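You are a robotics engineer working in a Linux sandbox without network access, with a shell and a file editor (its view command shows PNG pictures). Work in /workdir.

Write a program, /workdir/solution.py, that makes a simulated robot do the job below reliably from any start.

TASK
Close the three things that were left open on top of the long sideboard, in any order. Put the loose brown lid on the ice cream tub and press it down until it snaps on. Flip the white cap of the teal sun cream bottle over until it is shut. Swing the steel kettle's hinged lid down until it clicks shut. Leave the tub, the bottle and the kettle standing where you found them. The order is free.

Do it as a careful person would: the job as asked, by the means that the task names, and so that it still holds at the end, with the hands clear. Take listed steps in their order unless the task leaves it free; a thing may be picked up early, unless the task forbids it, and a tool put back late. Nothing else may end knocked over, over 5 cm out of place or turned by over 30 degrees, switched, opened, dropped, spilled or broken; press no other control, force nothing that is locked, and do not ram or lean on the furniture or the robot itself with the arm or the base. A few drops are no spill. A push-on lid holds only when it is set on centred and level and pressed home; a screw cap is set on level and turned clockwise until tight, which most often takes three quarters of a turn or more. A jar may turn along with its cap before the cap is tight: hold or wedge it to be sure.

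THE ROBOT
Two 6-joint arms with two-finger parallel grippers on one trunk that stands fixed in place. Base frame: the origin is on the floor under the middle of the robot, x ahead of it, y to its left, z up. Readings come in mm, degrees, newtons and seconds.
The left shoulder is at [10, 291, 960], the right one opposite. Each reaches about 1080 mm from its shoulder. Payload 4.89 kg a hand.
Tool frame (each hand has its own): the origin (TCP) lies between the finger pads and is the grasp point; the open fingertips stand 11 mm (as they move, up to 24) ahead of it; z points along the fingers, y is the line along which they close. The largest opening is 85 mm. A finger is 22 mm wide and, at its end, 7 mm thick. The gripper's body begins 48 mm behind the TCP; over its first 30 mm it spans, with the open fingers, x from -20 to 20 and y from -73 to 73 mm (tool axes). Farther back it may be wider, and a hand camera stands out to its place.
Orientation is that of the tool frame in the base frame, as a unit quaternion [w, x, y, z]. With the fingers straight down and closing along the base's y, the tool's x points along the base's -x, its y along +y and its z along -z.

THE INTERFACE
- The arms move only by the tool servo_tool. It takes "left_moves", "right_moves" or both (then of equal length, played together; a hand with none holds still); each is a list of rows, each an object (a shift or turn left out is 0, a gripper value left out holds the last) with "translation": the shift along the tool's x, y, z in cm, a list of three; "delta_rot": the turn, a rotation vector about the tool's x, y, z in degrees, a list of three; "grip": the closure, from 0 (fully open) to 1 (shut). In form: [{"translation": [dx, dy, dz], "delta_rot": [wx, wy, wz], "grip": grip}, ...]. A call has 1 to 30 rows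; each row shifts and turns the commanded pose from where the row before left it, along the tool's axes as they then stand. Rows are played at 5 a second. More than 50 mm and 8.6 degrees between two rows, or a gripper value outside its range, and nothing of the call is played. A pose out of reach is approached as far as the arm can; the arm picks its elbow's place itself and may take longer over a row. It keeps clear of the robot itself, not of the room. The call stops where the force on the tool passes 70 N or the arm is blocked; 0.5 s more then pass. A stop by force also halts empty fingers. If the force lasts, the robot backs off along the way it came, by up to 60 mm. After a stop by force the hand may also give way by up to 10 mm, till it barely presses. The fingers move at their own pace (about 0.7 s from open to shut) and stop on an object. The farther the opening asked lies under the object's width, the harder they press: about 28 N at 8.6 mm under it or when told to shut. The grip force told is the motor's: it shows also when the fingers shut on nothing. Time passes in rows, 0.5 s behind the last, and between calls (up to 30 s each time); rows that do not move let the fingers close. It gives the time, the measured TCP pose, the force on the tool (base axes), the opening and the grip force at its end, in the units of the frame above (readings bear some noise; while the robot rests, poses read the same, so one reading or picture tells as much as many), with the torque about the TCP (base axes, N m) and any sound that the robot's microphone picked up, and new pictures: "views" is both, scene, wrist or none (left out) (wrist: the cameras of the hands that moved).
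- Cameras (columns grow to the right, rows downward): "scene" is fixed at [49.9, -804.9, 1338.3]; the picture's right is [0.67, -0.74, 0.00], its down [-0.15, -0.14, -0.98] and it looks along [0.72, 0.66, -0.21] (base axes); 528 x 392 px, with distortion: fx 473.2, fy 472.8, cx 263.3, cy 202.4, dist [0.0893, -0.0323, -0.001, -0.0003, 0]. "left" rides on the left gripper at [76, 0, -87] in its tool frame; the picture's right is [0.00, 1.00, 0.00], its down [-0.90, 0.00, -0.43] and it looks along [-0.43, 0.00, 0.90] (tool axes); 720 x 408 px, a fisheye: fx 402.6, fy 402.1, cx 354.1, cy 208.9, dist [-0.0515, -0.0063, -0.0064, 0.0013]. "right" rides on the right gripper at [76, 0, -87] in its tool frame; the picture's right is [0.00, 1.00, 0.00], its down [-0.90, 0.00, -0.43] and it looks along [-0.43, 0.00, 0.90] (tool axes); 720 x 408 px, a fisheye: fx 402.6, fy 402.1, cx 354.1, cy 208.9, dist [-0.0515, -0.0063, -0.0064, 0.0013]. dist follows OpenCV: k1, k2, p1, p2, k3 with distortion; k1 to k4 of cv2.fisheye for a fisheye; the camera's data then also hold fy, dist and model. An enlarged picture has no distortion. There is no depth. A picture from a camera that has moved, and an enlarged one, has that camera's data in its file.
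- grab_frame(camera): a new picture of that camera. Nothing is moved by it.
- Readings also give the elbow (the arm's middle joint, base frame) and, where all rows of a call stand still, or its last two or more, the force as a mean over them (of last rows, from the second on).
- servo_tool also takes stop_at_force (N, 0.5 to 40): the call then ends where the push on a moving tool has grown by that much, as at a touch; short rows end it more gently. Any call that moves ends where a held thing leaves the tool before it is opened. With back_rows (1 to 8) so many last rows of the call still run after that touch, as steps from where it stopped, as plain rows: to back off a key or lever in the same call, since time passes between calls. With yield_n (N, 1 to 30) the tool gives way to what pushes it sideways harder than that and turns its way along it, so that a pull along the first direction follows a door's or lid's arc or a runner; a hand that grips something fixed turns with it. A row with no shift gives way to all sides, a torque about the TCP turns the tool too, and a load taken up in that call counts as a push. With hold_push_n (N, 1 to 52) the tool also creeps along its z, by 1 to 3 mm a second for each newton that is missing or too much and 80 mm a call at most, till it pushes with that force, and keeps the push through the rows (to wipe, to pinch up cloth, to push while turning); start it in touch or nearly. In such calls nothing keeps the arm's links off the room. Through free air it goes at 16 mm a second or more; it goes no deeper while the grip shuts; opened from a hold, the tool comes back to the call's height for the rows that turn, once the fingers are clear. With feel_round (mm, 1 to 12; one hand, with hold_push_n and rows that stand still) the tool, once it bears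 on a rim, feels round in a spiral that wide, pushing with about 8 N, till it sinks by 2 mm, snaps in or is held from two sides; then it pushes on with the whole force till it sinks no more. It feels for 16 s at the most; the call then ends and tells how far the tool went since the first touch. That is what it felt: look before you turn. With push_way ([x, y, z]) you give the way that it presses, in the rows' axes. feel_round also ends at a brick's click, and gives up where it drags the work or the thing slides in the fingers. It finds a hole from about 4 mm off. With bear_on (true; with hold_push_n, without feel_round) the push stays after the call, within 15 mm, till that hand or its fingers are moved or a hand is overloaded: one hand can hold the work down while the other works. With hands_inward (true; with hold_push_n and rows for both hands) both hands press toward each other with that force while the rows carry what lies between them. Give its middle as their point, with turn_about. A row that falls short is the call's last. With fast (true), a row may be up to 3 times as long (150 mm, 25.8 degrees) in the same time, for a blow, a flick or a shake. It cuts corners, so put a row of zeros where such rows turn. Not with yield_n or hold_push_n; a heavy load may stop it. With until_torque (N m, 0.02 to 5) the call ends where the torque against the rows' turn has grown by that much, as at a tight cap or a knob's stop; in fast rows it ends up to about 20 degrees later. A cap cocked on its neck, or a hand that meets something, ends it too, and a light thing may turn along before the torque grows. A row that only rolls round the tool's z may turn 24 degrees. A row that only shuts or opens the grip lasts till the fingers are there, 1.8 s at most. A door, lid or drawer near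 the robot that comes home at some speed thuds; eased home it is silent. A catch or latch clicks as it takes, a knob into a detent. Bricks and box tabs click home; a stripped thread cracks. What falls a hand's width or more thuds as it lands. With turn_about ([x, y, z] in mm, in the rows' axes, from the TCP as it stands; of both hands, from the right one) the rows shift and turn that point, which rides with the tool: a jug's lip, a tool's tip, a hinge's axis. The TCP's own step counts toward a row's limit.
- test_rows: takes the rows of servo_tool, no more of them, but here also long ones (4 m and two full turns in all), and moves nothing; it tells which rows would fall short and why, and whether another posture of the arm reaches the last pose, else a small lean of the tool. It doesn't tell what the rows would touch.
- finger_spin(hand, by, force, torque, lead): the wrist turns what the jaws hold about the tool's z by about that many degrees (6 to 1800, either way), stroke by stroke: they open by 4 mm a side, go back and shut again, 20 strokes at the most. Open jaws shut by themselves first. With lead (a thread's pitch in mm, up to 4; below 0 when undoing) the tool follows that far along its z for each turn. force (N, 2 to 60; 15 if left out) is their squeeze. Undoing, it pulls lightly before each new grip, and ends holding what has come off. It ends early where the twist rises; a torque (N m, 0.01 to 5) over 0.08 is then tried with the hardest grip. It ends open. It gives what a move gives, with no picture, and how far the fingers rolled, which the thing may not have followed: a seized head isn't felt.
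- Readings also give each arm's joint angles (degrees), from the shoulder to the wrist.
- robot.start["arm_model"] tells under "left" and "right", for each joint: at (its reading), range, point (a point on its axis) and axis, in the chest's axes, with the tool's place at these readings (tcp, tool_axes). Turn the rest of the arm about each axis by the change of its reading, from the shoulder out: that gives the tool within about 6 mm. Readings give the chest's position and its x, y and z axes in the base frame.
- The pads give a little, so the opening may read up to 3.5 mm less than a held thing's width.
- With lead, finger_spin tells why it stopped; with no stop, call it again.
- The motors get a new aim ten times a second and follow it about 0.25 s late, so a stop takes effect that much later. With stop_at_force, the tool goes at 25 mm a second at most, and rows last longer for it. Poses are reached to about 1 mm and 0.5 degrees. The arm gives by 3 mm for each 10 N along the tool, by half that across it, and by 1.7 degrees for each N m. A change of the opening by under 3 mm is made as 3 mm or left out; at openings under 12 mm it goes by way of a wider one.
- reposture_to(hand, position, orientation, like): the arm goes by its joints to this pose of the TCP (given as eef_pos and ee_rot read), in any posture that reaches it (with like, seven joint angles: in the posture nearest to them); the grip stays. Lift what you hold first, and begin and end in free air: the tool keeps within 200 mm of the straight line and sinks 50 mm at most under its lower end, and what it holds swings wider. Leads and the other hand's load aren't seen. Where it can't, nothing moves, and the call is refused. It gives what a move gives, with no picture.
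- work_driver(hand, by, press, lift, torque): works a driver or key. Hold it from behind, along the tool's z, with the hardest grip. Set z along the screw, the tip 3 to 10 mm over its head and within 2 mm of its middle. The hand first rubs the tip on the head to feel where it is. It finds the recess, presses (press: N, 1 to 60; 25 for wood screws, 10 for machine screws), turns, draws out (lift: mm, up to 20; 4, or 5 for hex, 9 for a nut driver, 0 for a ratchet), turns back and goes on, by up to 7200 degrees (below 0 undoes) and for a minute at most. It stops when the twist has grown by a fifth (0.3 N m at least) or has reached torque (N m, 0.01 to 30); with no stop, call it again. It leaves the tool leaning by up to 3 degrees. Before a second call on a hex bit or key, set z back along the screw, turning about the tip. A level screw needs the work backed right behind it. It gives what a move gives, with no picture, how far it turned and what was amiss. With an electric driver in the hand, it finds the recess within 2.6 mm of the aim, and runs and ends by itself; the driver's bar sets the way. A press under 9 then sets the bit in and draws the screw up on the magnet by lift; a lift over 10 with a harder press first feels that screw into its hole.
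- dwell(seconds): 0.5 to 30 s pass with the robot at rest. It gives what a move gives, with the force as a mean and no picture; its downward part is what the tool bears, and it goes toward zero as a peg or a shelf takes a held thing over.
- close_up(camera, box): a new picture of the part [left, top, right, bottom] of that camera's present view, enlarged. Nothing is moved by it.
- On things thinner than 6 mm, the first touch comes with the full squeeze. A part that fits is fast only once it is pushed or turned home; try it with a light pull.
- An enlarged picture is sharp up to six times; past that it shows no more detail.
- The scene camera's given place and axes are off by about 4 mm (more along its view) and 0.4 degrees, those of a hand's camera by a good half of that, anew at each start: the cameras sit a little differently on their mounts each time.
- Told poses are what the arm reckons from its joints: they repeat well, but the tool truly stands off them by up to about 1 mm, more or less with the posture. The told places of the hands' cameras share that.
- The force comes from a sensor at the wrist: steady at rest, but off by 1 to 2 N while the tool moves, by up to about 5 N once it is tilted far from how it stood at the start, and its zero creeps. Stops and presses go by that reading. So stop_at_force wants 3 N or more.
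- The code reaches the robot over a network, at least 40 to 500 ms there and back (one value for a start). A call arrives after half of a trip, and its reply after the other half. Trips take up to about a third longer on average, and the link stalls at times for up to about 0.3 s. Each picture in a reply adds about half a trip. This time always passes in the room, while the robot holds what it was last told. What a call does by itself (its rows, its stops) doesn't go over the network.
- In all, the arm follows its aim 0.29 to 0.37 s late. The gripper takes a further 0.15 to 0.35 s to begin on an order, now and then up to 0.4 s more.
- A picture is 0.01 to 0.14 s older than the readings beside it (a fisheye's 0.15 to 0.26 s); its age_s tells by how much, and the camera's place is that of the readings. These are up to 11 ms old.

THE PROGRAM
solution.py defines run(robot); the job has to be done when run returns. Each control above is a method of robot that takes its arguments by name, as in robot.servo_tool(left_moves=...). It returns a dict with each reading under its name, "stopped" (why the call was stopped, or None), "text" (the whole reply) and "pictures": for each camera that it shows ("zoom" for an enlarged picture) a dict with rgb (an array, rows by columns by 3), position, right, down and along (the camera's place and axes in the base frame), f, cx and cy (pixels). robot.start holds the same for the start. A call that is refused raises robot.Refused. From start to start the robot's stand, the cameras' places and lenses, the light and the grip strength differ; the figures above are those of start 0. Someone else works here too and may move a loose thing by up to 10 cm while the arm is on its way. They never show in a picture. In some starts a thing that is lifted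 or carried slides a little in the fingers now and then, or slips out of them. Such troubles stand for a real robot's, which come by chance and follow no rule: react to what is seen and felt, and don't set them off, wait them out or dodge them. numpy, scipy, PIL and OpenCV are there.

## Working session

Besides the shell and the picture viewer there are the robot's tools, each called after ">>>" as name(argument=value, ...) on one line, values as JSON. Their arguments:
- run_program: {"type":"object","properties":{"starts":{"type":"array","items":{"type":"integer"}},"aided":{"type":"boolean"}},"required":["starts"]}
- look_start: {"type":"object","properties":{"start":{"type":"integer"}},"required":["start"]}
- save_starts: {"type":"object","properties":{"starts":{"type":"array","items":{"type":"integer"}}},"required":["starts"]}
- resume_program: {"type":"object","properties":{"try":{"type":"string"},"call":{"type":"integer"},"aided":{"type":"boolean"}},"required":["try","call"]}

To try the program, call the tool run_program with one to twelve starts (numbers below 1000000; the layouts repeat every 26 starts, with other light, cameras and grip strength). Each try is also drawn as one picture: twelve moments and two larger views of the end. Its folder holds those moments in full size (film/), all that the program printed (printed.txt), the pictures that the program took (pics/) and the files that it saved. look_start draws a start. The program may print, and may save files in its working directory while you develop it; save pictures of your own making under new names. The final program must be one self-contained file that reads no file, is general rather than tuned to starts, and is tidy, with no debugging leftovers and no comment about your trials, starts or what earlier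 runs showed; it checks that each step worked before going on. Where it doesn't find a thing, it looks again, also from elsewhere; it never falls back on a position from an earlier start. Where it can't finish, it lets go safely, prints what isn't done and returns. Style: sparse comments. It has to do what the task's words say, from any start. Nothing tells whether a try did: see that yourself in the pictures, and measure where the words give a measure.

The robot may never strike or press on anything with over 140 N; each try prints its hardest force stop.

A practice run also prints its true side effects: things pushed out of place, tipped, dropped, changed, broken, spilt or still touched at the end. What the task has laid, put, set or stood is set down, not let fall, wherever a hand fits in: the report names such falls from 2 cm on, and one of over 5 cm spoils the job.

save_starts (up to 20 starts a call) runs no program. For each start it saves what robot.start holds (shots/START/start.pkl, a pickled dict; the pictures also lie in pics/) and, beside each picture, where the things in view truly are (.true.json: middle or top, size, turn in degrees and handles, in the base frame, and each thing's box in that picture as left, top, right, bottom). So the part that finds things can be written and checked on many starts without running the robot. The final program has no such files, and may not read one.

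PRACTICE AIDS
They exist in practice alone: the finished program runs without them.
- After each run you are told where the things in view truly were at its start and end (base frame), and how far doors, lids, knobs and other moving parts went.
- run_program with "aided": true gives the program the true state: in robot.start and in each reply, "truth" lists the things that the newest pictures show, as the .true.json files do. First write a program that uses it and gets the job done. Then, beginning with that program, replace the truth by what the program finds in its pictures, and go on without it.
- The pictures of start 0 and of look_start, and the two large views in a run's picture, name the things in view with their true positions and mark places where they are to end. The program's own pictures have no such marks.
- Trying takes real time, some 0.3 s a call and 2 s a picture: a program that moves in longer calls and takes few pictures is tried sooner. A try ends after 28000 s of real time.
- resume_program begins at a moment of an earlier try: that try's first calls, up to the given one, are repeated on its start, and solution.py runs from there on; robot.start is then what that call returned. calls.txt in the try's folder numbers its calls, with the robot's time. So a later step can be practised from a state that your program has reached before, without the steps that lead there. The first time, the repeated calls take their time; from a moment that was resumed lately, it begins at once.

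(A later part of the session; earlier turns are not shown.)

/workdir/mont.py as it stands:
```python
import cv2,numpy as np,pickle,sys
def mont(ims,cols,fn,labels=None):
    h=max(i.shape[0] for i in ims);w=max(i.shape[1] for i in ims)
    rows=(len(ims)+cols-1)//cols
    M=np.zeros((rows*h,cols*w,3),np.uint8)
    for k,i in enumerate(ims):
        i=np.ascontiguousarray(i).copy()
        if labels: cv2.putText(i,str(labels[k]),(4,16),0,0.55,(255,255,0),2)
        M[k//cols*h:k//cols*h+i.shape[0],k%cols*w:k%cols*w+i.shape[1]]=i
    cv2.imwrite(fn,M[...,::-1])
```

>>> run_program(starts=[5002,5004,5006,5008,5010,5012,5014,5016,5018,5020,5022,5024])

```text
start 5002: the program ran to its end; ended at 301 s after 157 calls; force stops 0; side effects: none; picture: runs/029_start5002/film.png
truly, at the start (base frame, mm): ice cream tub middle [756.0, 180.0, 839.0], turned -91.0 degrees; flip cap middle [759.0, 30.0, 948.0], turned to 130.0 degrees (shut 0.0, open 130.0); kettle lid middle [876.0, -359.0, 1069.0], turned to 81.8 degrees (shut 0.0, open 82.0)
truly, at the end (base frame, mm): ice cream tub middle [756.0, 180.0, 839.0], turned -91.0 degrees; flip cap middle [733.0, 30.0, 938.0], turned to -0.0 degrees (shut 0.0, open 130.0); kettle lid middle [875.0, -409.0, 1012.0], turned to -0.0 degrees (shut 0.0, open 82.0)
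truly, parts that move: flip cap turns from 0 (shut) to 130 (open) degrees: 130 at the start, -0 to 130 on the way, -0 at the end; kettle lid turns from 0 (shut) to 82 (open) degrees: 81.8 at the start, -0 to 81.8 on the way, -0 at the end; kettle switch turns from 0 (shut) to 14 (open) degrees: 0 at the start, 0 to 0 on the way, 0 at the end; china drawer slides from 0 (shut) to 303 (open) mm: 0 at the start, 0 to 0 on the way, 0 at the end
All three are closed.

start 5004: the program ran to its end; ended at 276 s after 159 calls; force stops 0; side effects: none; picture: runs/029_start5004/film.png
truly, at the start (base frame, mm): ice cream tub middle [759.0, 189.0, 839.0], turned -89.0 degrees; flip cap middle [768.0, 39.0, 948.0], turned to 130.0 degrees (shut 0.0, open 130.0); kettle lid middle [899.0, -345.0, 1069.0], turned to 81.8 degrees (shut 0.0, open 82.0)
truly, at the end (base frame, mm): ice cream tub middle [754.0, 183.0, 839.0], turned -88.0 degrees; flip cap middle [741.0, 39.0, 938.0], turned to -0.0 degrees (shut 0.0, open 130.0); kettle lid middle [900.0, -395.0, 1012.0], turned to -0.0 degrees (shut 0.0, open 82.0)
truly, parts that move: flip cap turns from 0 (shut) to 130 (open) degrees: 130 at the start, -0 to 130 on the way, -0 at the end; kettle lid turns from 0 (shut) to 82 (open) degrees: 81.8 at the start, -0 to 81.8 on the way, -0 at the end; kettle switch turns from 0 (shut) to 14 (open) degrees: 0 at the start, 0 to 0 on the way, 0 at the end; china drawer slides from 0 (shut) to 303 (open) mm: 0 at the start, 0 to 0 on the way, 0 at the end
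All three are closed.

start 5006: the program ran to its end; ended at 268 s after 154 calls; force stops 0; side effects: none; picture: runs/029_start5006/film.png
truly, at the start (base frame, mm): ice cream tub middle [725.0, 157.0, 839.0], turned -95.0 degrees; flip cap middle [717.0, 7.0, 948.0], turned to 130.0 degrees (shut 0.0, open 130.0); kettle lid middle [803.0, -389.0, 1069.0], turned to 81.8 degrees (shut 0.0, open 82.0)
truly, at the end (base frame, mm): ice cream tub middle [725.0, 157.0, 839.0], turned -95.0 degrees; flip cap middle [690.0, 10.0, 938.0], turned to -0.0 degrees (shut 0.0, open 130.0); kettle lid middle [798.0, -439.0, 1012.0], turned to -0.0 degrees (shut 0.0, open 82.0)
truly, parts that move: flip cap turns from 0 (shut) to 130 (open) degrees: 130 at the start, -0 to 130 on the way, -0 at the end; kettle lid turns from 0 (shut) to 82 (open) degrees: 81.8 at the start, -0 to 81.8 on the way, -0 at the end; kettle switch turns from 0 (shut) to 14 (open) degrees: 0 at the start, 0 to 0 on the way, 0 at the end; china drawer slides from 0 (shut) to 303 (open) mm: 0 at the start, 0 to 0 on the way, 0 at the end
All three are closed.

start 5008: the program ran to its end; ended at 251 s after 158 calls; force stops 0; side effects: none; picture: runs/029_start5008/film.png
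truly, at the start (base frame, mm): ice cream tub middle [711.0, 116.0, 839.0], turned -96.0 degrees; flip cap middle [702.0, -34.0, 948.0], turned to 130.0 degrees (shut 0.0, open 130.0); kettle lid middle [786.0, -432.0, 1069.0], turned to 81.8 degrees (shut 0.0, open 82.0)
truly, at the end (base frame, mm): ice cream tub middle [711.0, 115.0, 839.0], turned -96.0 degrees; flip cap middle [676.0, -32.0, 938.0], turned to -0.0 degrees (shut 0.0, open 130.0); kettle lid middle [781.0, -481.0, 1012.0], turned to -0.0 degrees (shut 0.0, open 82.0)
truly, parts that move: flip cap turns from 0 (shut) to 130 (open) degrees: 130 at the start, -0 to 130 on the way, -0 at the end; kettle lid turns from 0 (shut) to 82 (open) degrees: 81.8 at the start, 0 to 81.8 on the way, -0 at the end; kettle switch turns from 0 (shut) to 14 (open) degrees: 0 at the start, 0 to 0 on the way, 0 at the end; china drawer slides from 0 (shut) to 303 (open) mm: 0 at the start, 0 to 0 on the way, 0 at the end
All three are closed.

start 5010: the program ran to its end; ended at 270 s after 161 calls; force stops 0; side effects: none; picture: runs/029_start5010/film.png
truly, at the start (base frame, mm): ice cream tub middle [723.0, 250.0, 839.0], turned -84.0 degrees; flip cap middle [744.0, 101.0, 948.0], turned to 130.0 degrees (shut 0.0, open 130.0); kettle lid middle [907.0, -271.0, 1069.0], turned to 81.8 degrees (shut 0.0, open 82.0)
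truly, at the end (base frame, mm): ice cream tub middle [723.0, 250.0, 839.0], turned -84.0 degrees; flip cap middle [718.0, 98.0, 938.0], turned to -0.0 degrees (shut 0.0, open 130.0); kettle lid middle [912.0, -320.0, 1012.0], turned to -0.0 degrees (shut 0.0, open 82.0)
truly, parts that move: flip cap turns from 0 (shut) to 130 (open) degrees: 130 at the start, -0 to 130 on the way, -0 at the end; kettle lid turns from 0 (shut) to 82 (open) degrees: 81.8 at the start, -0 to 81.8 on the way, -0 at the end; kettle switch turns from 0 (shut) to 14 (open) degrees: 0 at the start, 0 to 0 on the way, 0 at the end; china drawer slides from 0 (shut) to 303 (open) mm: 0 at the start, 0 to 0 on the way, 0 at the end
All three are closed.

start 5012: the program ran to its end; ended at 275 s after 168 calls; force stops 0; side effects: none; picture: runs/029_start5012/film.png
truly, at the start (base frame, mm): ice cream tub middle [692.0, 248.0, 839.0], turned -85.0 degrees; flip cap middle [712.0, 99.0, 948.0], turned to 130.0 degrees (shut 0.0, open 130.0); kettle lid middle [872.0, -274.0, 1069.0], turned to 81.8 degrees (shut 0.0, open 82.0); sun cream bottle middle [686.0, 96.0, 866.0], turned -85.0 degrees
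truly, at the end (base frame, mm): ice cream tub middle [692.0, 248.0, 839.0], turned -85.0 degrees; flip cap middle [686.0, 96.0, 938.0], turned to 0.0 degrees (shut 0.0, open 130.0); kettle lid middle [877.0, -324.0, 1012.0], turned to -0.0 degrees (shut 0.0, open 82.0); lid middle [692.0, 248.0, 883.0], turned 96.0 degrees
truly, parts that move: flip cap turns from 0 (shut) to 130 (open) degrees: 130 at the start, 0 to 130 on the way, 0 at the end; kettle lid turns from 0 (shut) to 82 (open) degrees: 81.8 at the start, -0 to 81.8 on the way, -0 at the end; kettle switch turns from 0 (shut) to 14 (open) degrees: 0 at the start, 0 to 0 on the way, 0 at the end; china drawer slides from 0 (shut) to 303 (open) mm: 0 at the start, 0 to 0 on the way, 0 at the end
All three are closed.

start 5014: the program ran to its end; ended at 296 s after 159 calls; force stops 0; side effects: none; picture: runs/029_start5014/film.png
truly, at the start (base frame, mm): ice cream tub middle [745.0, 164.0, 839.0], turned -96.0 degrees; flip cap middle [736.0, 15.0, 948.0], turned to 130.0 degrees (shut 0.0, open 130.0); kettle lid middle [821.0, -382.0, 1069.0], turned to 81.8 degrees (shut 0.0, open 82.0); sun cream bottle middle [710.0, 17.0, 866.0], turned -96.0 degrees
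truly, at the end (base frame, mm): ice cream tub middle [745.0, 164.0, 839.0], turned -96.0 degrees; flip cap middle [709.0, 17.0, 938.0], turned to -0.0 degrees (shut 0.0, open 130.0); kettle lid middle [816.0, -432.0, 1012.0], turned to -0.0 degrees (shut 0.0, open 82.0)
truly, parts that move: flip cap turns from 0 (shut) to 130 (open) degrees: 130 at the start, -0 to 130 on the way, -0 at the end; kettle lid turns from 0 (shut) to 82 (open) degrees: 81.8 at the start, -0 to 81.8 on the way, -0 at the end; kettle switch turns from 0 (shut) to 14 (open) degrees: 0 at the start, 0 to 0 on the way, 0 at the end; china drawer slides from 0 (shut) to 303 (open) mm: 0 at the start, 0 to 0 on the way, 0 at the end
All three are closed.

start 5016: the program ran to its end; ended at 304 s after 160 calls; force stops 0; side effects: none; picture: runs/029_start5016/film.png
truly, at the start (base frame, mm): ice cream tub middle [737.0, 196.0, 839.0], turned -90.0 degrees; flip cap middle [742.0, 46.0, 948.0], turned to 130.0 degrees (shut 0.0, open 130.0); kettle lid middle [863.0, -342.0, 1069.0], turned to 81.8 degrees (shut 0.0, open 82.0)
truly, at the end (base frame, mm): ice cream tub middle [737.0, 196.0, 839.0], turned -90.0 degrees; flip cap middle [716.0, 46.0, 938.0], turned to -0.0 degrees (shut 0.0, open 130.0); kettle lid middle [863.0, -391.0, 1012.0], turned to -0.0 degrees (shut 0.0, open 82.0)
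truly, parts that move: flip cap turns from 0 (shut) to 130 (open) degrees: 130 at the start, -0 to 130 on the way, -0 at the end; kettle lid turns from 0 (shut) to 82 (open) degrees: 81.8 at the start, -0 to 81.8 on the way, -0 at the end; kettle switch turns from 0 (shut) to 14 (open) degrees: 0 at the start, 0 to 0 on the way, 0 at the end; china drawer slides from 0 (shut) to 303 (open) mm: 0 at the start, 0 to 0 on the way, 0 at the end
All three are closed.

start 5018: the program ran to its end; ended at 260 s after 158 calls; force stops 0; side effects: none; picture: runs/029_start5018/film.png
truly, at the start (base frame, mm): ice cream tub middle [791.0, 83.0, 839.0], turned -97.0 degrees; flip cap middle [779.0, -67.0, 948.0], turned to 130.0 degrees (shut 0.0, open 130.0); kettle lid middle [855.0, -466.0, 1069.0], turned to 81.8 degrees (shut 0.0, open 82.0)
truly, at the end (base frame, mm): ice cream tub middle [792.0, 82.0, 839.0], turned -97.0 degrees; flip cap middle [753.0, -64.0, 938.0], turned to -0.0 degrees (shut 0.0, open 130.0); kettle lid middle [849.0, -515.0, 1012.0], turned to -0.0 degrees (shut 0.0, open 82.0)
truly, parts that move: flip cap turns from 0 (shut) to 130 (open) degrees: 130 at the start, -0 to 130 on the way, -0 at the end; kettle lid turns from 0 (shut) to 82 (open) degrees: 81.8 at the start, -0 to 81.8 on the way, -0 at the end; kettle switch turns from 0 (shut) to 14 (open) degrees: 0 at the start, 0 to 0 on the way, 0 at the end; china drawer slides from 0 (shut) to 303 (open) mm: 0 at the start, 0 to 0 on the way, 0 at the end
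All three are closed.

start 5020: the program ran to its end; ended at 256 s after 158 calls; force stops 0; side effects: none; picture: runs/029_start5020/film.png
truly, at the start (base frame, mm): ice cream tub middle [706.0, 224.0, 839.0], turned -91.0 degrees; flip cap middle [710.0, 74.0, 948.0], turned to 130.0 degrees (shut 0.0, open 130.0); kettle lid middle [828.0, -315.0, 1069.0], turned to 81.8 degrees (shut 0.0, open 82.0)
truly, at the end (base frame, mm): ice cream tub middle [706.0, 224.0, 839.0], turned -91.0 degrees; flip cap middle [684.0, 74.0, 938.0], turned to -0.0 degrees (shut 0.0, open 130.0); kettle lid middle [827.0, -364.0, 1012.0], turned to -0.0 degrees (shut 0.0, open 82.0); lid middle [706.0, 224.0, 883.0], turned 89.0 degrees
truly, parts that move: flip cap turns from 0 (shut) to 130 (open) degrees: 130 at the start, -0 to 130 on the way, -0 at the end; kettle lid turns from 0 (shut) to 82 (open) degrees: 81.8 at the start, -0 to 81.8 on the way, -0 at the end; kettle switch turns from 0 (shut) to 14 (open) degrees: 0 at the start, 0 to 0 on the way, 0 at the end; china drawer slides from 0 (shut) to 303 (open) mm: 0 at the start, 0 to 0 on the way, 0 at the end
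All three are closed.

start 5022: the program ran to its end; ended at 299 s after 160 calls; force stops 0; side effects: none; picture: runs/029_start5022/film.png
truly, at the start (base frame, mm): ice cream tub middle [764.0, 87.0, 839.0], turned -97.0 degrees; flip cap middle [753.0, -63.0, 948.0], turned to 130.0 degrees (shut 0.0, open 130.0); kettle lid middle [831.0, -461.0, 1069.0], turned to 81.8 degrees (shut 0.0, open 82.0)
truly, at the end (base frame, mm): ice cream tub middle [765.0, 87.0, 839.0], turned -97.0 degrees; flip cap middle [726.0, -60.0, 938.0], turned to -0.0 degrees (shut 0.0, open 130.0); kettle lid middle [825.0, -511.0, 1012.0], turned to -0.0 degrees (shut 0.0, open 82.0)
truly, parts that move: flip cap turns from 0 (shut) to 130 (open) degrees: 130 at the start, -0 to 130 on the way, -0 at the end; kettle lid turns from 0 (shut) to 82 (open) degrees: 81.8 at the start, -0 to 81.8 on the way, -0 at the end; kettle switch turns from 0 (shut) to 14 (open) degrees: 0 at the start, 0 to 0 on the way, 0 at the end; china drawer slides from 0 (shut) to 303 (open) mm: 0 at the start, 0 to 0 on the way, 0 at the end
All three are closed.

start 5024: the program ran to its end; ended at 322 s after 160 calls; force stops 0; side effects: none; picture: runs/029_start5024/film.png
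truly, at the start (base frame, mm): ice cream tub middle [772.0, 163.0, 839.0], turned -91.0 degrees; flip cap middle [775.0, 13.0, 948.0], turned to 130.0 degrees (shut 0.0, open 130.0); kettle lid middle [889.0, -377.0, 1069.0], turned to 81.8 degrees (shut 0.0, open 82.0)
truly, at the end (base frame, mm): ice cream tub middle [771.0, 160.0, 839.0], turned -91.0 degrees; flip cap middle [748.0, 13.0, 938.0], turned to -0.0 degrees (shut 0.0, open 130.0); kettle lid middle [887.0, -427.0, 1012.0], turned to -0.0 degrees (shut 0.0, open 82.0)
truly, parts that move: flip cap turns from 0 (shut) to 130 (open) degrees: 130 at the start, -0 to 130 on the way, -0 at the end; kettle lid turns from 0 (shut) to 82 (open) degrees: 81.8 at the start, -0 to 81.8 on the way, -0 at the end; kettle switch turns from 0 (shut) to 14 (open) degrees: 0 at the start, 0 to 0 on the way, 0 at the end; china drawer slides from 0 (shut) to 303 (open) mm: 0 at the start, 0 to 0 on the way, 0 at the end
All three are closed.
```

```bash
cd /workdir && cat dev/ends.py; python3 dev/ends.py 029; ls runs/029_start5004; tail -n 25 runs/029_start5004/calls.txt | cut -c1-220
```

```text
import sys,glob; sys.path.insert(0,'/workdir')
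from mont import *
ims=[];lab=[]
for d in sorted(glob.glob(f'runs/{sys.argv[1]}*')):
    f=cv2.imread(d+'/film.png')[...,::-1]
    a=cv2.resize(f[720:1000,100:430],(236,200),interpolation=cv2.INTER_AREA)
    z=cv2.imread(sorted(glob.glob(d+'/pics/*zoom.png'))[-1])[::-1,::-1,::-1]; h,w=z.shape[:2]
    z=cv2.resize(np.ascontiguousarray(z),(200,200),interpolation=cv2.INTER_AREA)
    ims.append(np.hstack([a,z])); lab.append(d.split('start')[1])
mont(ims,3,'v/a.png',lab)
calls.txt
film
film.png
pics
printed.txt
solution.py
135 217.8 s servo_tool
136 219.2 s servo_tool
137 223.7 s servo_tool
138 225.3 s servo_tool
139 229.0 s servo_tool
140 230.4 s servo_tool
141 233.2 s servo_tool
142 237.9 s reposture_to
143 240.9 s servo_tool
144 241.1 s test_rows
145 244.9 s servo_tool
146 245.1 s close_up
147 250.2 s servo_tool
148 250.3 s close_up
149 255.2 s servo_tool
150 257.1 s servo_tool
151 258.9 s servo_tool
152 260.8 s servo_tool
153 262.6 s servo_tool
154 264.4 s servo_tool
155 266.9 s servo_tool
156 267.0 s test_rows
157 270.9 s servo_tool
158 271.0 s close_up
159 275.4 s servo_tool
```

```bash
cd /workdir && sed -n 648,936p solution.py
```

```text
# ---------------------------------------------------------------- the tub
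# The lid's and the tub's origins lie in the middle of their tops, x along their length.

LID_A, LID_B, LID_HEIGHT, TUB_A, TUB_B, ROUNDING = 85.4, 58.45, 9.5, 81.2, 55.9, 3.94
SEATED = 4.7  # the top of the loosely seated lid over the rim
LID_PARTS = [('redness', ring(LID_A, LID_B, -.5, ROUNDING, 96))]
LID_PROBES = [('warm', 1, ring(LID_A - 6, LID_B - 6, 0, ROUNDING, 28)),
              ('warm', -1, ring(LID_A + 7, LID_B + 7, 0, ROUNDING, 28)),
              ('lettering', .7, ring(30, 10, count=6))]
RIM = ring(TUB_A, TUB_B, 0, ROUNDING, 96)
TUB_PARTS = [('paleness', np.vstack([RIM, ring(TUB_A - 1.1, TUB_B - 1.1, -10.7, ROUNDING, 96)]))]
TUB_PROBES = [('white', 1, ring(TUB_A - 2.5, TUB_B - 2.5, 0, ROUNDING, 32)),
              ('white', -1, ring(TUB_A + 11, TUB_B + 11, 0, ROUNDING, 24)),
              ('warm', .7, ring(55, 32, 0, ROUNDING, 12))]
# The front edge of the black top; the tops of the white doors reach 20 mm beyond it.
EDGE_PROBES = [(name, 1, np.vstack([line([x, -160, 0], [x, 160, 0], 33) for x in offsets]))
               for name, offsets in (('black', (2, 4, 10)), ('white', (-2, -4, -10)))]


class Tub:
    """The flat lid is slid over the sideboard's edge, taken there by its faces, set on the tub and pressed home."""
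    NAME = 'the ice cream tub'
    STATIONS = [(580, 260, 1230, 0, 5), (560, 380, 1250, -10, 12), (560, 120, 1250, 0, 12), (500, 260, 1300, 0, 20)]
    INSET = 31.  # the lid's middle behind the edge when it is taken
    CARRY = 70.  # over the rim, so that the lid clears it even if it sags
    AJAR = 38.

    def __init__(self, hand, eye):
        self.hand, self.eye = hand, eye
        self.print = self.tub = self.edge = self.felt_height = self.held = None

    def close(self):
        if not (self.print and self.lid_on_tub()):
            self.tub = self.find_tub()
            self.carry(self.slide_to_edge(self.find_lid()))
        self.seat()

    def find(self, name, probes, parts, heights, sights):
        for rough in self.hand.scan(self.STATIONS, probes, heights, range(0, 180, 8), .9):
            views = [self.hand.look(rough.p, 140, 330, yaw, pitch) for yaw, pitch in sights]
            guess, _ = search(views, probes, rough.p, (70, 70, 30), 3, rough.yaw + np.arange(-24, 25, 4))
            found = fit(views, parts, guess)
            if found.match[0] > .5:
                self.hand.lens_shift += found.lens_shift
                return found.pose, views[-1]
        raise Trouble(f'the {name} was not found')

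    def find_tub(self):
        return self.find('tub', TUB_PROBES, TUB_PARTS, (810, 960), ((-50, 0), (-10, 25), (25, -5)))[0].facing(-90)

    def find_lid(self):
        heights = self.tub.p[2] - np.array([110, 60])
        lid, view = self.find('lid', LID_PROBES, LID_PARTS, heights, ((40, -5), (-50, 0), (0, -8)))
        self.print = Print(view, fit([view], LID_PARTS, lid).pose)
        return lid

    def find_edge(self, lid):
        for aside in (0, -120, 120):
            near = lid.p + [-90, aside, -LID_HEIGHT]
            self.hand.move(self.hand.aimed(near, 330, 0, 0))
            edge, score = search([self.hand.frame()], EDGE_PROBES, near, (220, 0, 0), 2, range(-30, 31))
            if score > 1:
                return edge
        raise Trouble("the sideboard's edge was not found")

    def see_lid(self, guess):
        """The lid's pose near the guess, or None. The first look is along the lid, as when its print was learnt."""
        along = guess.facing(-45).yaw
        for yaw, pitch in ((np.clip(along, -100, 30), -8), (-40, 5)):
            lid = self.print.locate(self.hand.look(guess.p, 140, 330, yaw, pitch), guess)
            if lid:
                return lid
        return None

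    def lid_on_tub(self):
        lid = self.see_lid(self.tub + SEATED * UP)
        return lid if lid and lid.p[2] > self.tub.p[2] - 10 and lid.tilt < 20 else None

    def meet(self, lid, opening):
        """Sets the fingertips on the middle of the lid."""
        hand, axes = self.hand, hand_axes(wrap(lid.yaw, 90))
        hand.move(Pose(lid.p + 120 * UP, axes), Pose(lid.p + 55 * UP, axes), step=20, opening=opening)
        seen = self.print.locate(hand.zoom(lid.p, 90), lid)
        if not (seen and seen.near(lid, 10, 5) and hand.touch(-60 * UP) and hand.pose.p[2] < lid.p[2] + 36):
            hand.rise(100)
            raise Trouble('the lid is no longer where it was seen')

    def drag(self, lid, goal, force, step):
        """Slides the lid to the goal under the fingertips."""
        hand = self.hand
        hand.play([{}] * 3, hold_push_n=force)
        end = Pose(goal.p * FLAT, goal.yaw) @ Pose(lid.p * FLAT, lid.yaw).inverse @ hand.pose
        hand.play(hand.rows([end], step, step / 2) + [{}, {}], hold_push_n=force)
        hand.rise(100)

    def slide_to_edge(self, lid):
        self.edge = self.edge or self.find_edge(lid)
        lane, tub = self.edge.inverse(lid.p)[1], self.edge.inverse(self.tub(RIM))[:, 1]
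        lane = max(lane, tub.max() + LID_B + 20) if lane > tub.mean() else min(lane, tub.min() - LID_B - 20)
        goal = self.edge @ Pose([self.INSET, lane, LID_HEIGHT], 0)
        lid = lid.facing(goal.yaw)
        for _ in range(5):
            off = goal.inverse @ lid
            if -12 < off.p[0] < 4 and abs(off.p[1]) < 12 and abs(off.yaw) < 4:
                return Pose([*lid.p[:2], self.felt_height or lid.p[2]], lid.yaw)
            self.meet(lid, WIDE)
            self.felt_height = self.hand.pose.p[2] - OPEN_TIP
            self.drag(lid, goal @ Pose([-4, 0, 0], 0), 5, 5)
            lid = self.see_lid(goal)
            if not lid:
                break
        raise Trouble('the lid could not be slid to the edge')

    def holding(self):
        return 4 < self.hand.opening < 16

    def carry(self, lid):
        hand = self.hand
        hand.go_level()
        try:
            self.take(lid)
            self.set_down(self.bring_over())
        finally:
            hand.rise(max(self.tub.p[2] + self.CARRY - hand.pose.p[2], 5))
            if self.holding():
                self.put_back(lid)
        self.eye.go_home()
        hand.go_home()

    def way_in(self, lid):
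        """The fingers come at the lid's end as aslant as the wrist allows, to leave it room for the quarter turn."""
        def way(slant):
            axes = hand_axes(lid.yaw + slant, 90, 90)
            grasp = Pose(lid([15 - LID_A, 0, -LID_HEIGHT / 2]) - TIP * axes[:, 2], axes)
            before = grasp + -45 * lid.R[:, 0]
            return Pose(before.p + 110 * UP, rot('z', -10) @ axes), before, grasp

        for slant in range(45, 20, -3):
            if self.hand.reaches(*way(slant + 2)):
                return way(slant)
        raise Trouble('the lid is out of reach')

    def take(self, lid):
        hand = self.hand
        above, before, grasp = self.way_in(lid)
        self.eye.go_look(lid.p, 590, 75, 20)
        hand.move(above, before, step=25, opening=self.AJAR)
        if not hand.touch(grasp.p - hand.pose.p, 6, 5):
            seen = self.print.locate(self.eye.zoom(lid.p, 135), lid)
            if seen and seen.near(lid, 12, 6):
                hand.grip(0)
                if self.holding():
                    self.held = hand.pose.inverse @ lid
                    hand.move(hand.pose + (self.tub.p[2] + self.CARRY - lid.p[2]) * UP, step=15)
                    return
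                hand.grip(self.AJAR)
        hand.move(before, step=8)
        raise Trouble('the lid could not be taken')

    def watch_lid(self):
        """The held lid as the other hand sees it."""
        guess = self.hand.pose @ self.held
        for radius in (130, 180):
            lid = self.holding() and self.print.locate(self.eye.zoom(guess.p, radius), guess)
            if lid:
                self.held = self.hand.pose.inverse @ lid
                return lid
        raise Trouble('the lid was lost on the way')

    def watch_tub(self):
        """The tub as the other hand sees it; that hand then stays put to watch the lid come."""
        guess = self.tub
        for yaw in (55, 55, 40, 65):
            tub, match, _ = fit([self.eye.look(guess.p, 125, 450, yaw, 17)], TUB_PARTS, guess)
            if match[0] > .5 and tub.near(guess, 20, 10):
                self.tub = self.tub if tub.near(self.tub, 8, 2) else tub
                return tub
            guess, _ = search([self.eye.frame()], TUB_PROBES, self.tub.p, (160, 160, 0), 3, range(-180, 0, 4))
        raise Trouble('the tub was lost from sight')

    def bring(self, goal, step=18, **options):
        """Moves the held lid's middle straight to the goal."""
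        start = self.hand.pose @ self.held
        spin = turn_of(start.R.T @ goal.R)
        way = [Pose(start.p + share * (goal.p - start.p), start.R @ rot_by(share * spin)) @ self.held.inverse
               for share in np.linspace(0, 1, int(norm(spin) / 15) + 2)[1:]]
        if not self.hand.reaches(*way):
            raise Trouble('the wrist cannot turn the lid that far')
        self.hand.move(*way, step=step, turn=4, **options)

    def bring_over(self):
        start = self.hand.pose @ self.held
        self.eye.go_look(start.p, 450, 65, 20)
        self.watch_lid()
        for _ in range(3):
            self.bring(Pose(start.p, start.yaw))
            tub = self.watch_tub()
            self.bring(tub + self.CARRY * UP)
            seen, match, _ = fit([self.eye.zoom(tub.p, 125)], TUB_PARTS, tub, (3, 2))
            if match[0] > .25 and seen.near(tub, 4, 1.5):
                return tub
        self.bring(Pose(start.p, start.yaw))
        raise Trouble('the tub is no longer where it was seen')

    def set_down(self, tub):
        """The far skirt goes just beyond the far rim, where it catches when the lower finger is drawn out."""
        hand = self.hand
        for _ in range(7):
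            lid = self.watch_lid()
            sag = np.degrees(np.arccos(min(abs(self.held.R[1, 2]), 1)))
            if sag > 25 or lid.apart(tub) > 45:
                raise Trouble('the lid has slid too far in the fingers')
            goal = tub @ Pose([3.5, 0, 25 + sag / 2], rot('y', 1.5))
            if lid.near(goal, 2, .8) and lid.apart(goal) < .8:
                break
            self.bring(goal, 5, stop_at_force=8)
        if not hand.touch(-28 * UP, 3.5, 1.):
            raise Trouble("the tub's rim was not felt")
        hand.move(hand.pose + 7.5 * UP, opening=20)
        hand.move(hand.pose + -45 * tub.R[:, 0], step=3)

    def put_back(self, lid):
        """Lays the held lid down where it was taken, with the hand level."""
        hand = self.hand
        now = hand.pose @ self.held
        slant = wrap(heading(hand.pose.R[:, 2]) - now.yaw)
        axes = hand_axes(lid.yaw + np.clip(slant, -20, 40), 90, 90)
        place = Pose(lid.p - axes @ self.held.p * FLAT - LID_HEIGHT / 2 * UP, axes)
        hand.play(hand.rows([place + 160 * UP, place + 100 * UP], 15, 4) + [{}, {}])
        hand.touch(place.p - hand.pose.p, 8, 4)
        hand.grip(self.AJAR)
        hand.move(hand.pose + -45 * lid.R[:, 0], step=8)

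    def seat(self):
        """Nudges the lid until it lies level round the rim, then presses it on."""
        pressed = False
        for tries in range(8):
            lid = self.lid_on_tub()
            if not lid:
                raise Trouble('the lid is not on the tub')
            if self.hand.heard('snap') and lid.tilt < 2:
                return
            askew = abs(wrap(lid.yaw - self.tub.yaw))
            level = lid.tilt < min(1.1 + .3 * tries, 2)
            pressed = level and (askew < 3 or lid.apart(self.tub) > 15) and not pressed
            if pressed:
                self.meet(lid, 0)
                self.hand.press('snap')
                self.hand.rise(100)
            else:
                # The skirt rides on the rim at the lid's high side, so the tub lies that way.
                uphill = -lid.R[:, 2] * FLAT / max(norm(lid.R[:2, 2]), .02)
                self.tub += uphill * max(3.5 - (self.tub.p - lid.p) @ uphill, 0)
                self.meet(lid, WIDE if askew > 1.5 else 0)
                self.drag(lid, self.tub, 3, 1)
        raise Trouble('the lid did not snap on')


# ---------------------------------------------------------------- the job

def attempt(robot, name, step):
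    try:
        step()
        return True
    except (Trouble, robot.Refused, cv2.error, ValueError) as trouble:
        print(f'{name}: {trouble}')
        return False


def run(robot):
    sounds = []
    left, right = Arm(robot, 'left', sounds), Arm(robot, 'right', sounds)

    def clear_hands():
        for arm in (right, left):
            attempt(robot, f'the {arm.side} arm', arm.go_home)

    clear_hands()
    left_open = []
    for thing in (Kettle(left, right), Bottle(left, right), Tub(left, right)):
        sounds.clear()
        for _ in range(4):
            closed = attempt(robot, thing.NAME, thing.close)
            clear_hands()
            if closed:
                break
        else:
            left_open.append(thing.NAME)
    print('Not closed: ' + ', '.join(left_open) if left_open else 'All three are closed.')
```

View /workdir/v/a.png

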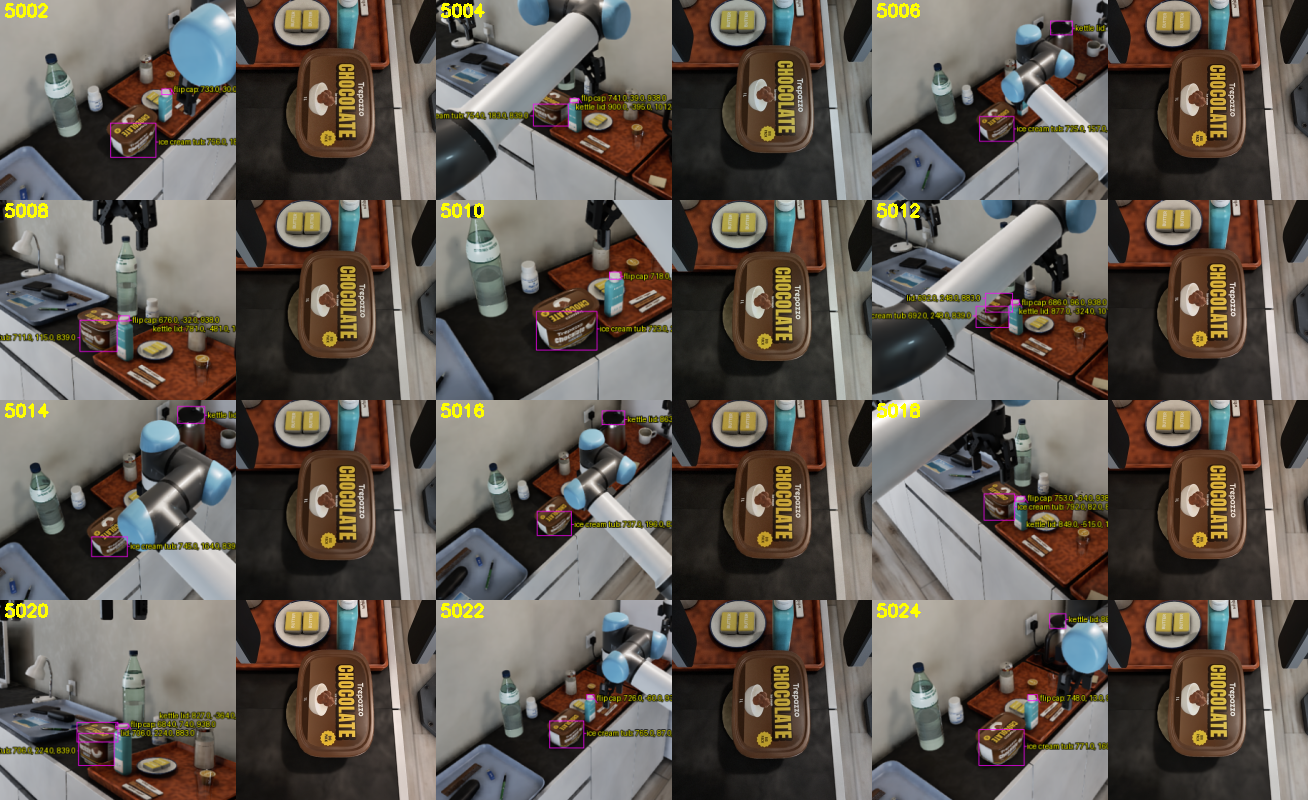

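View /workdir/runs/029_start5004/film.png

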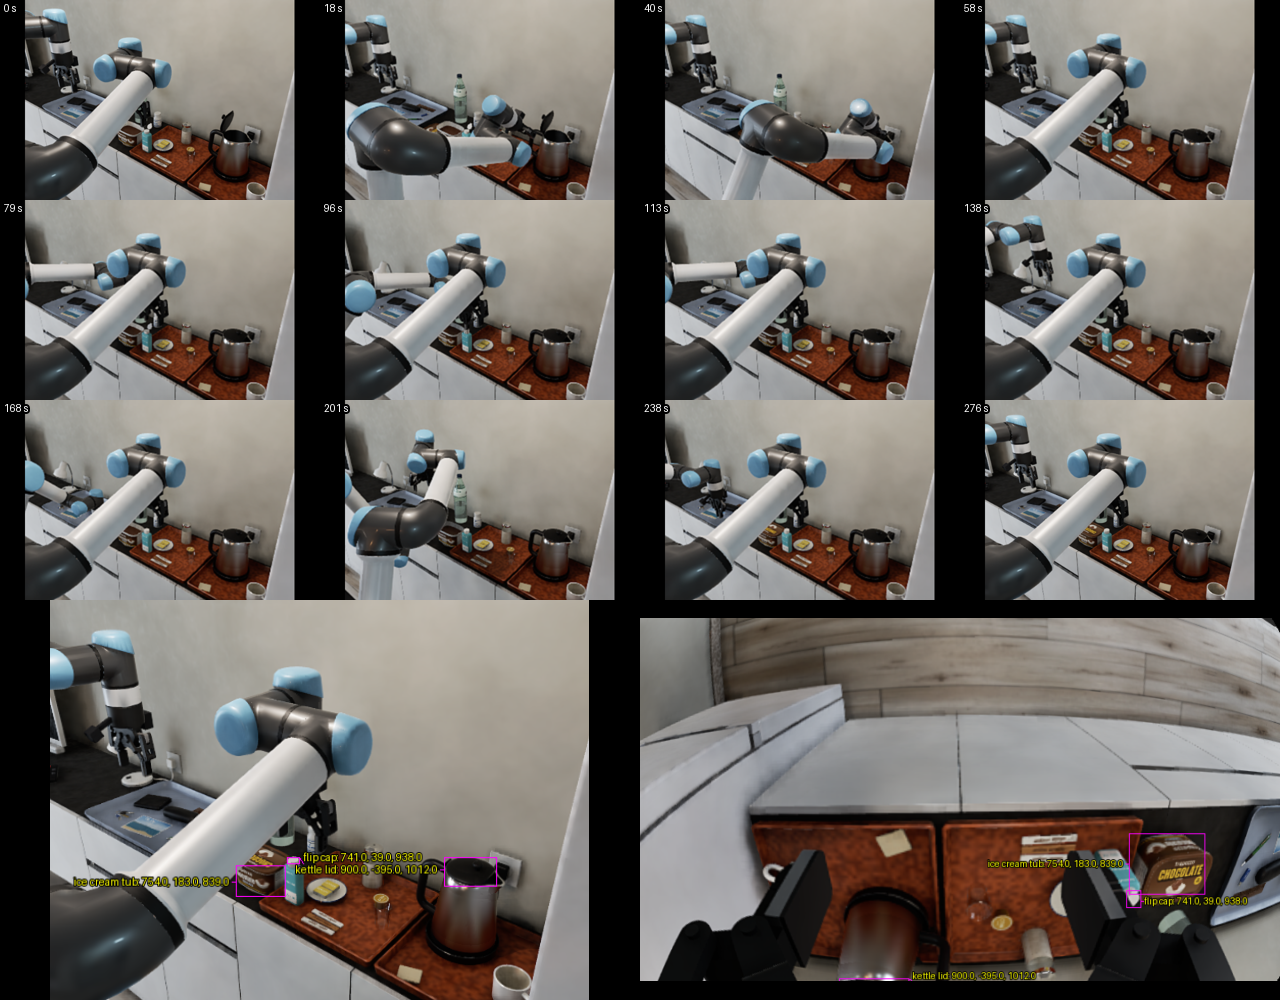

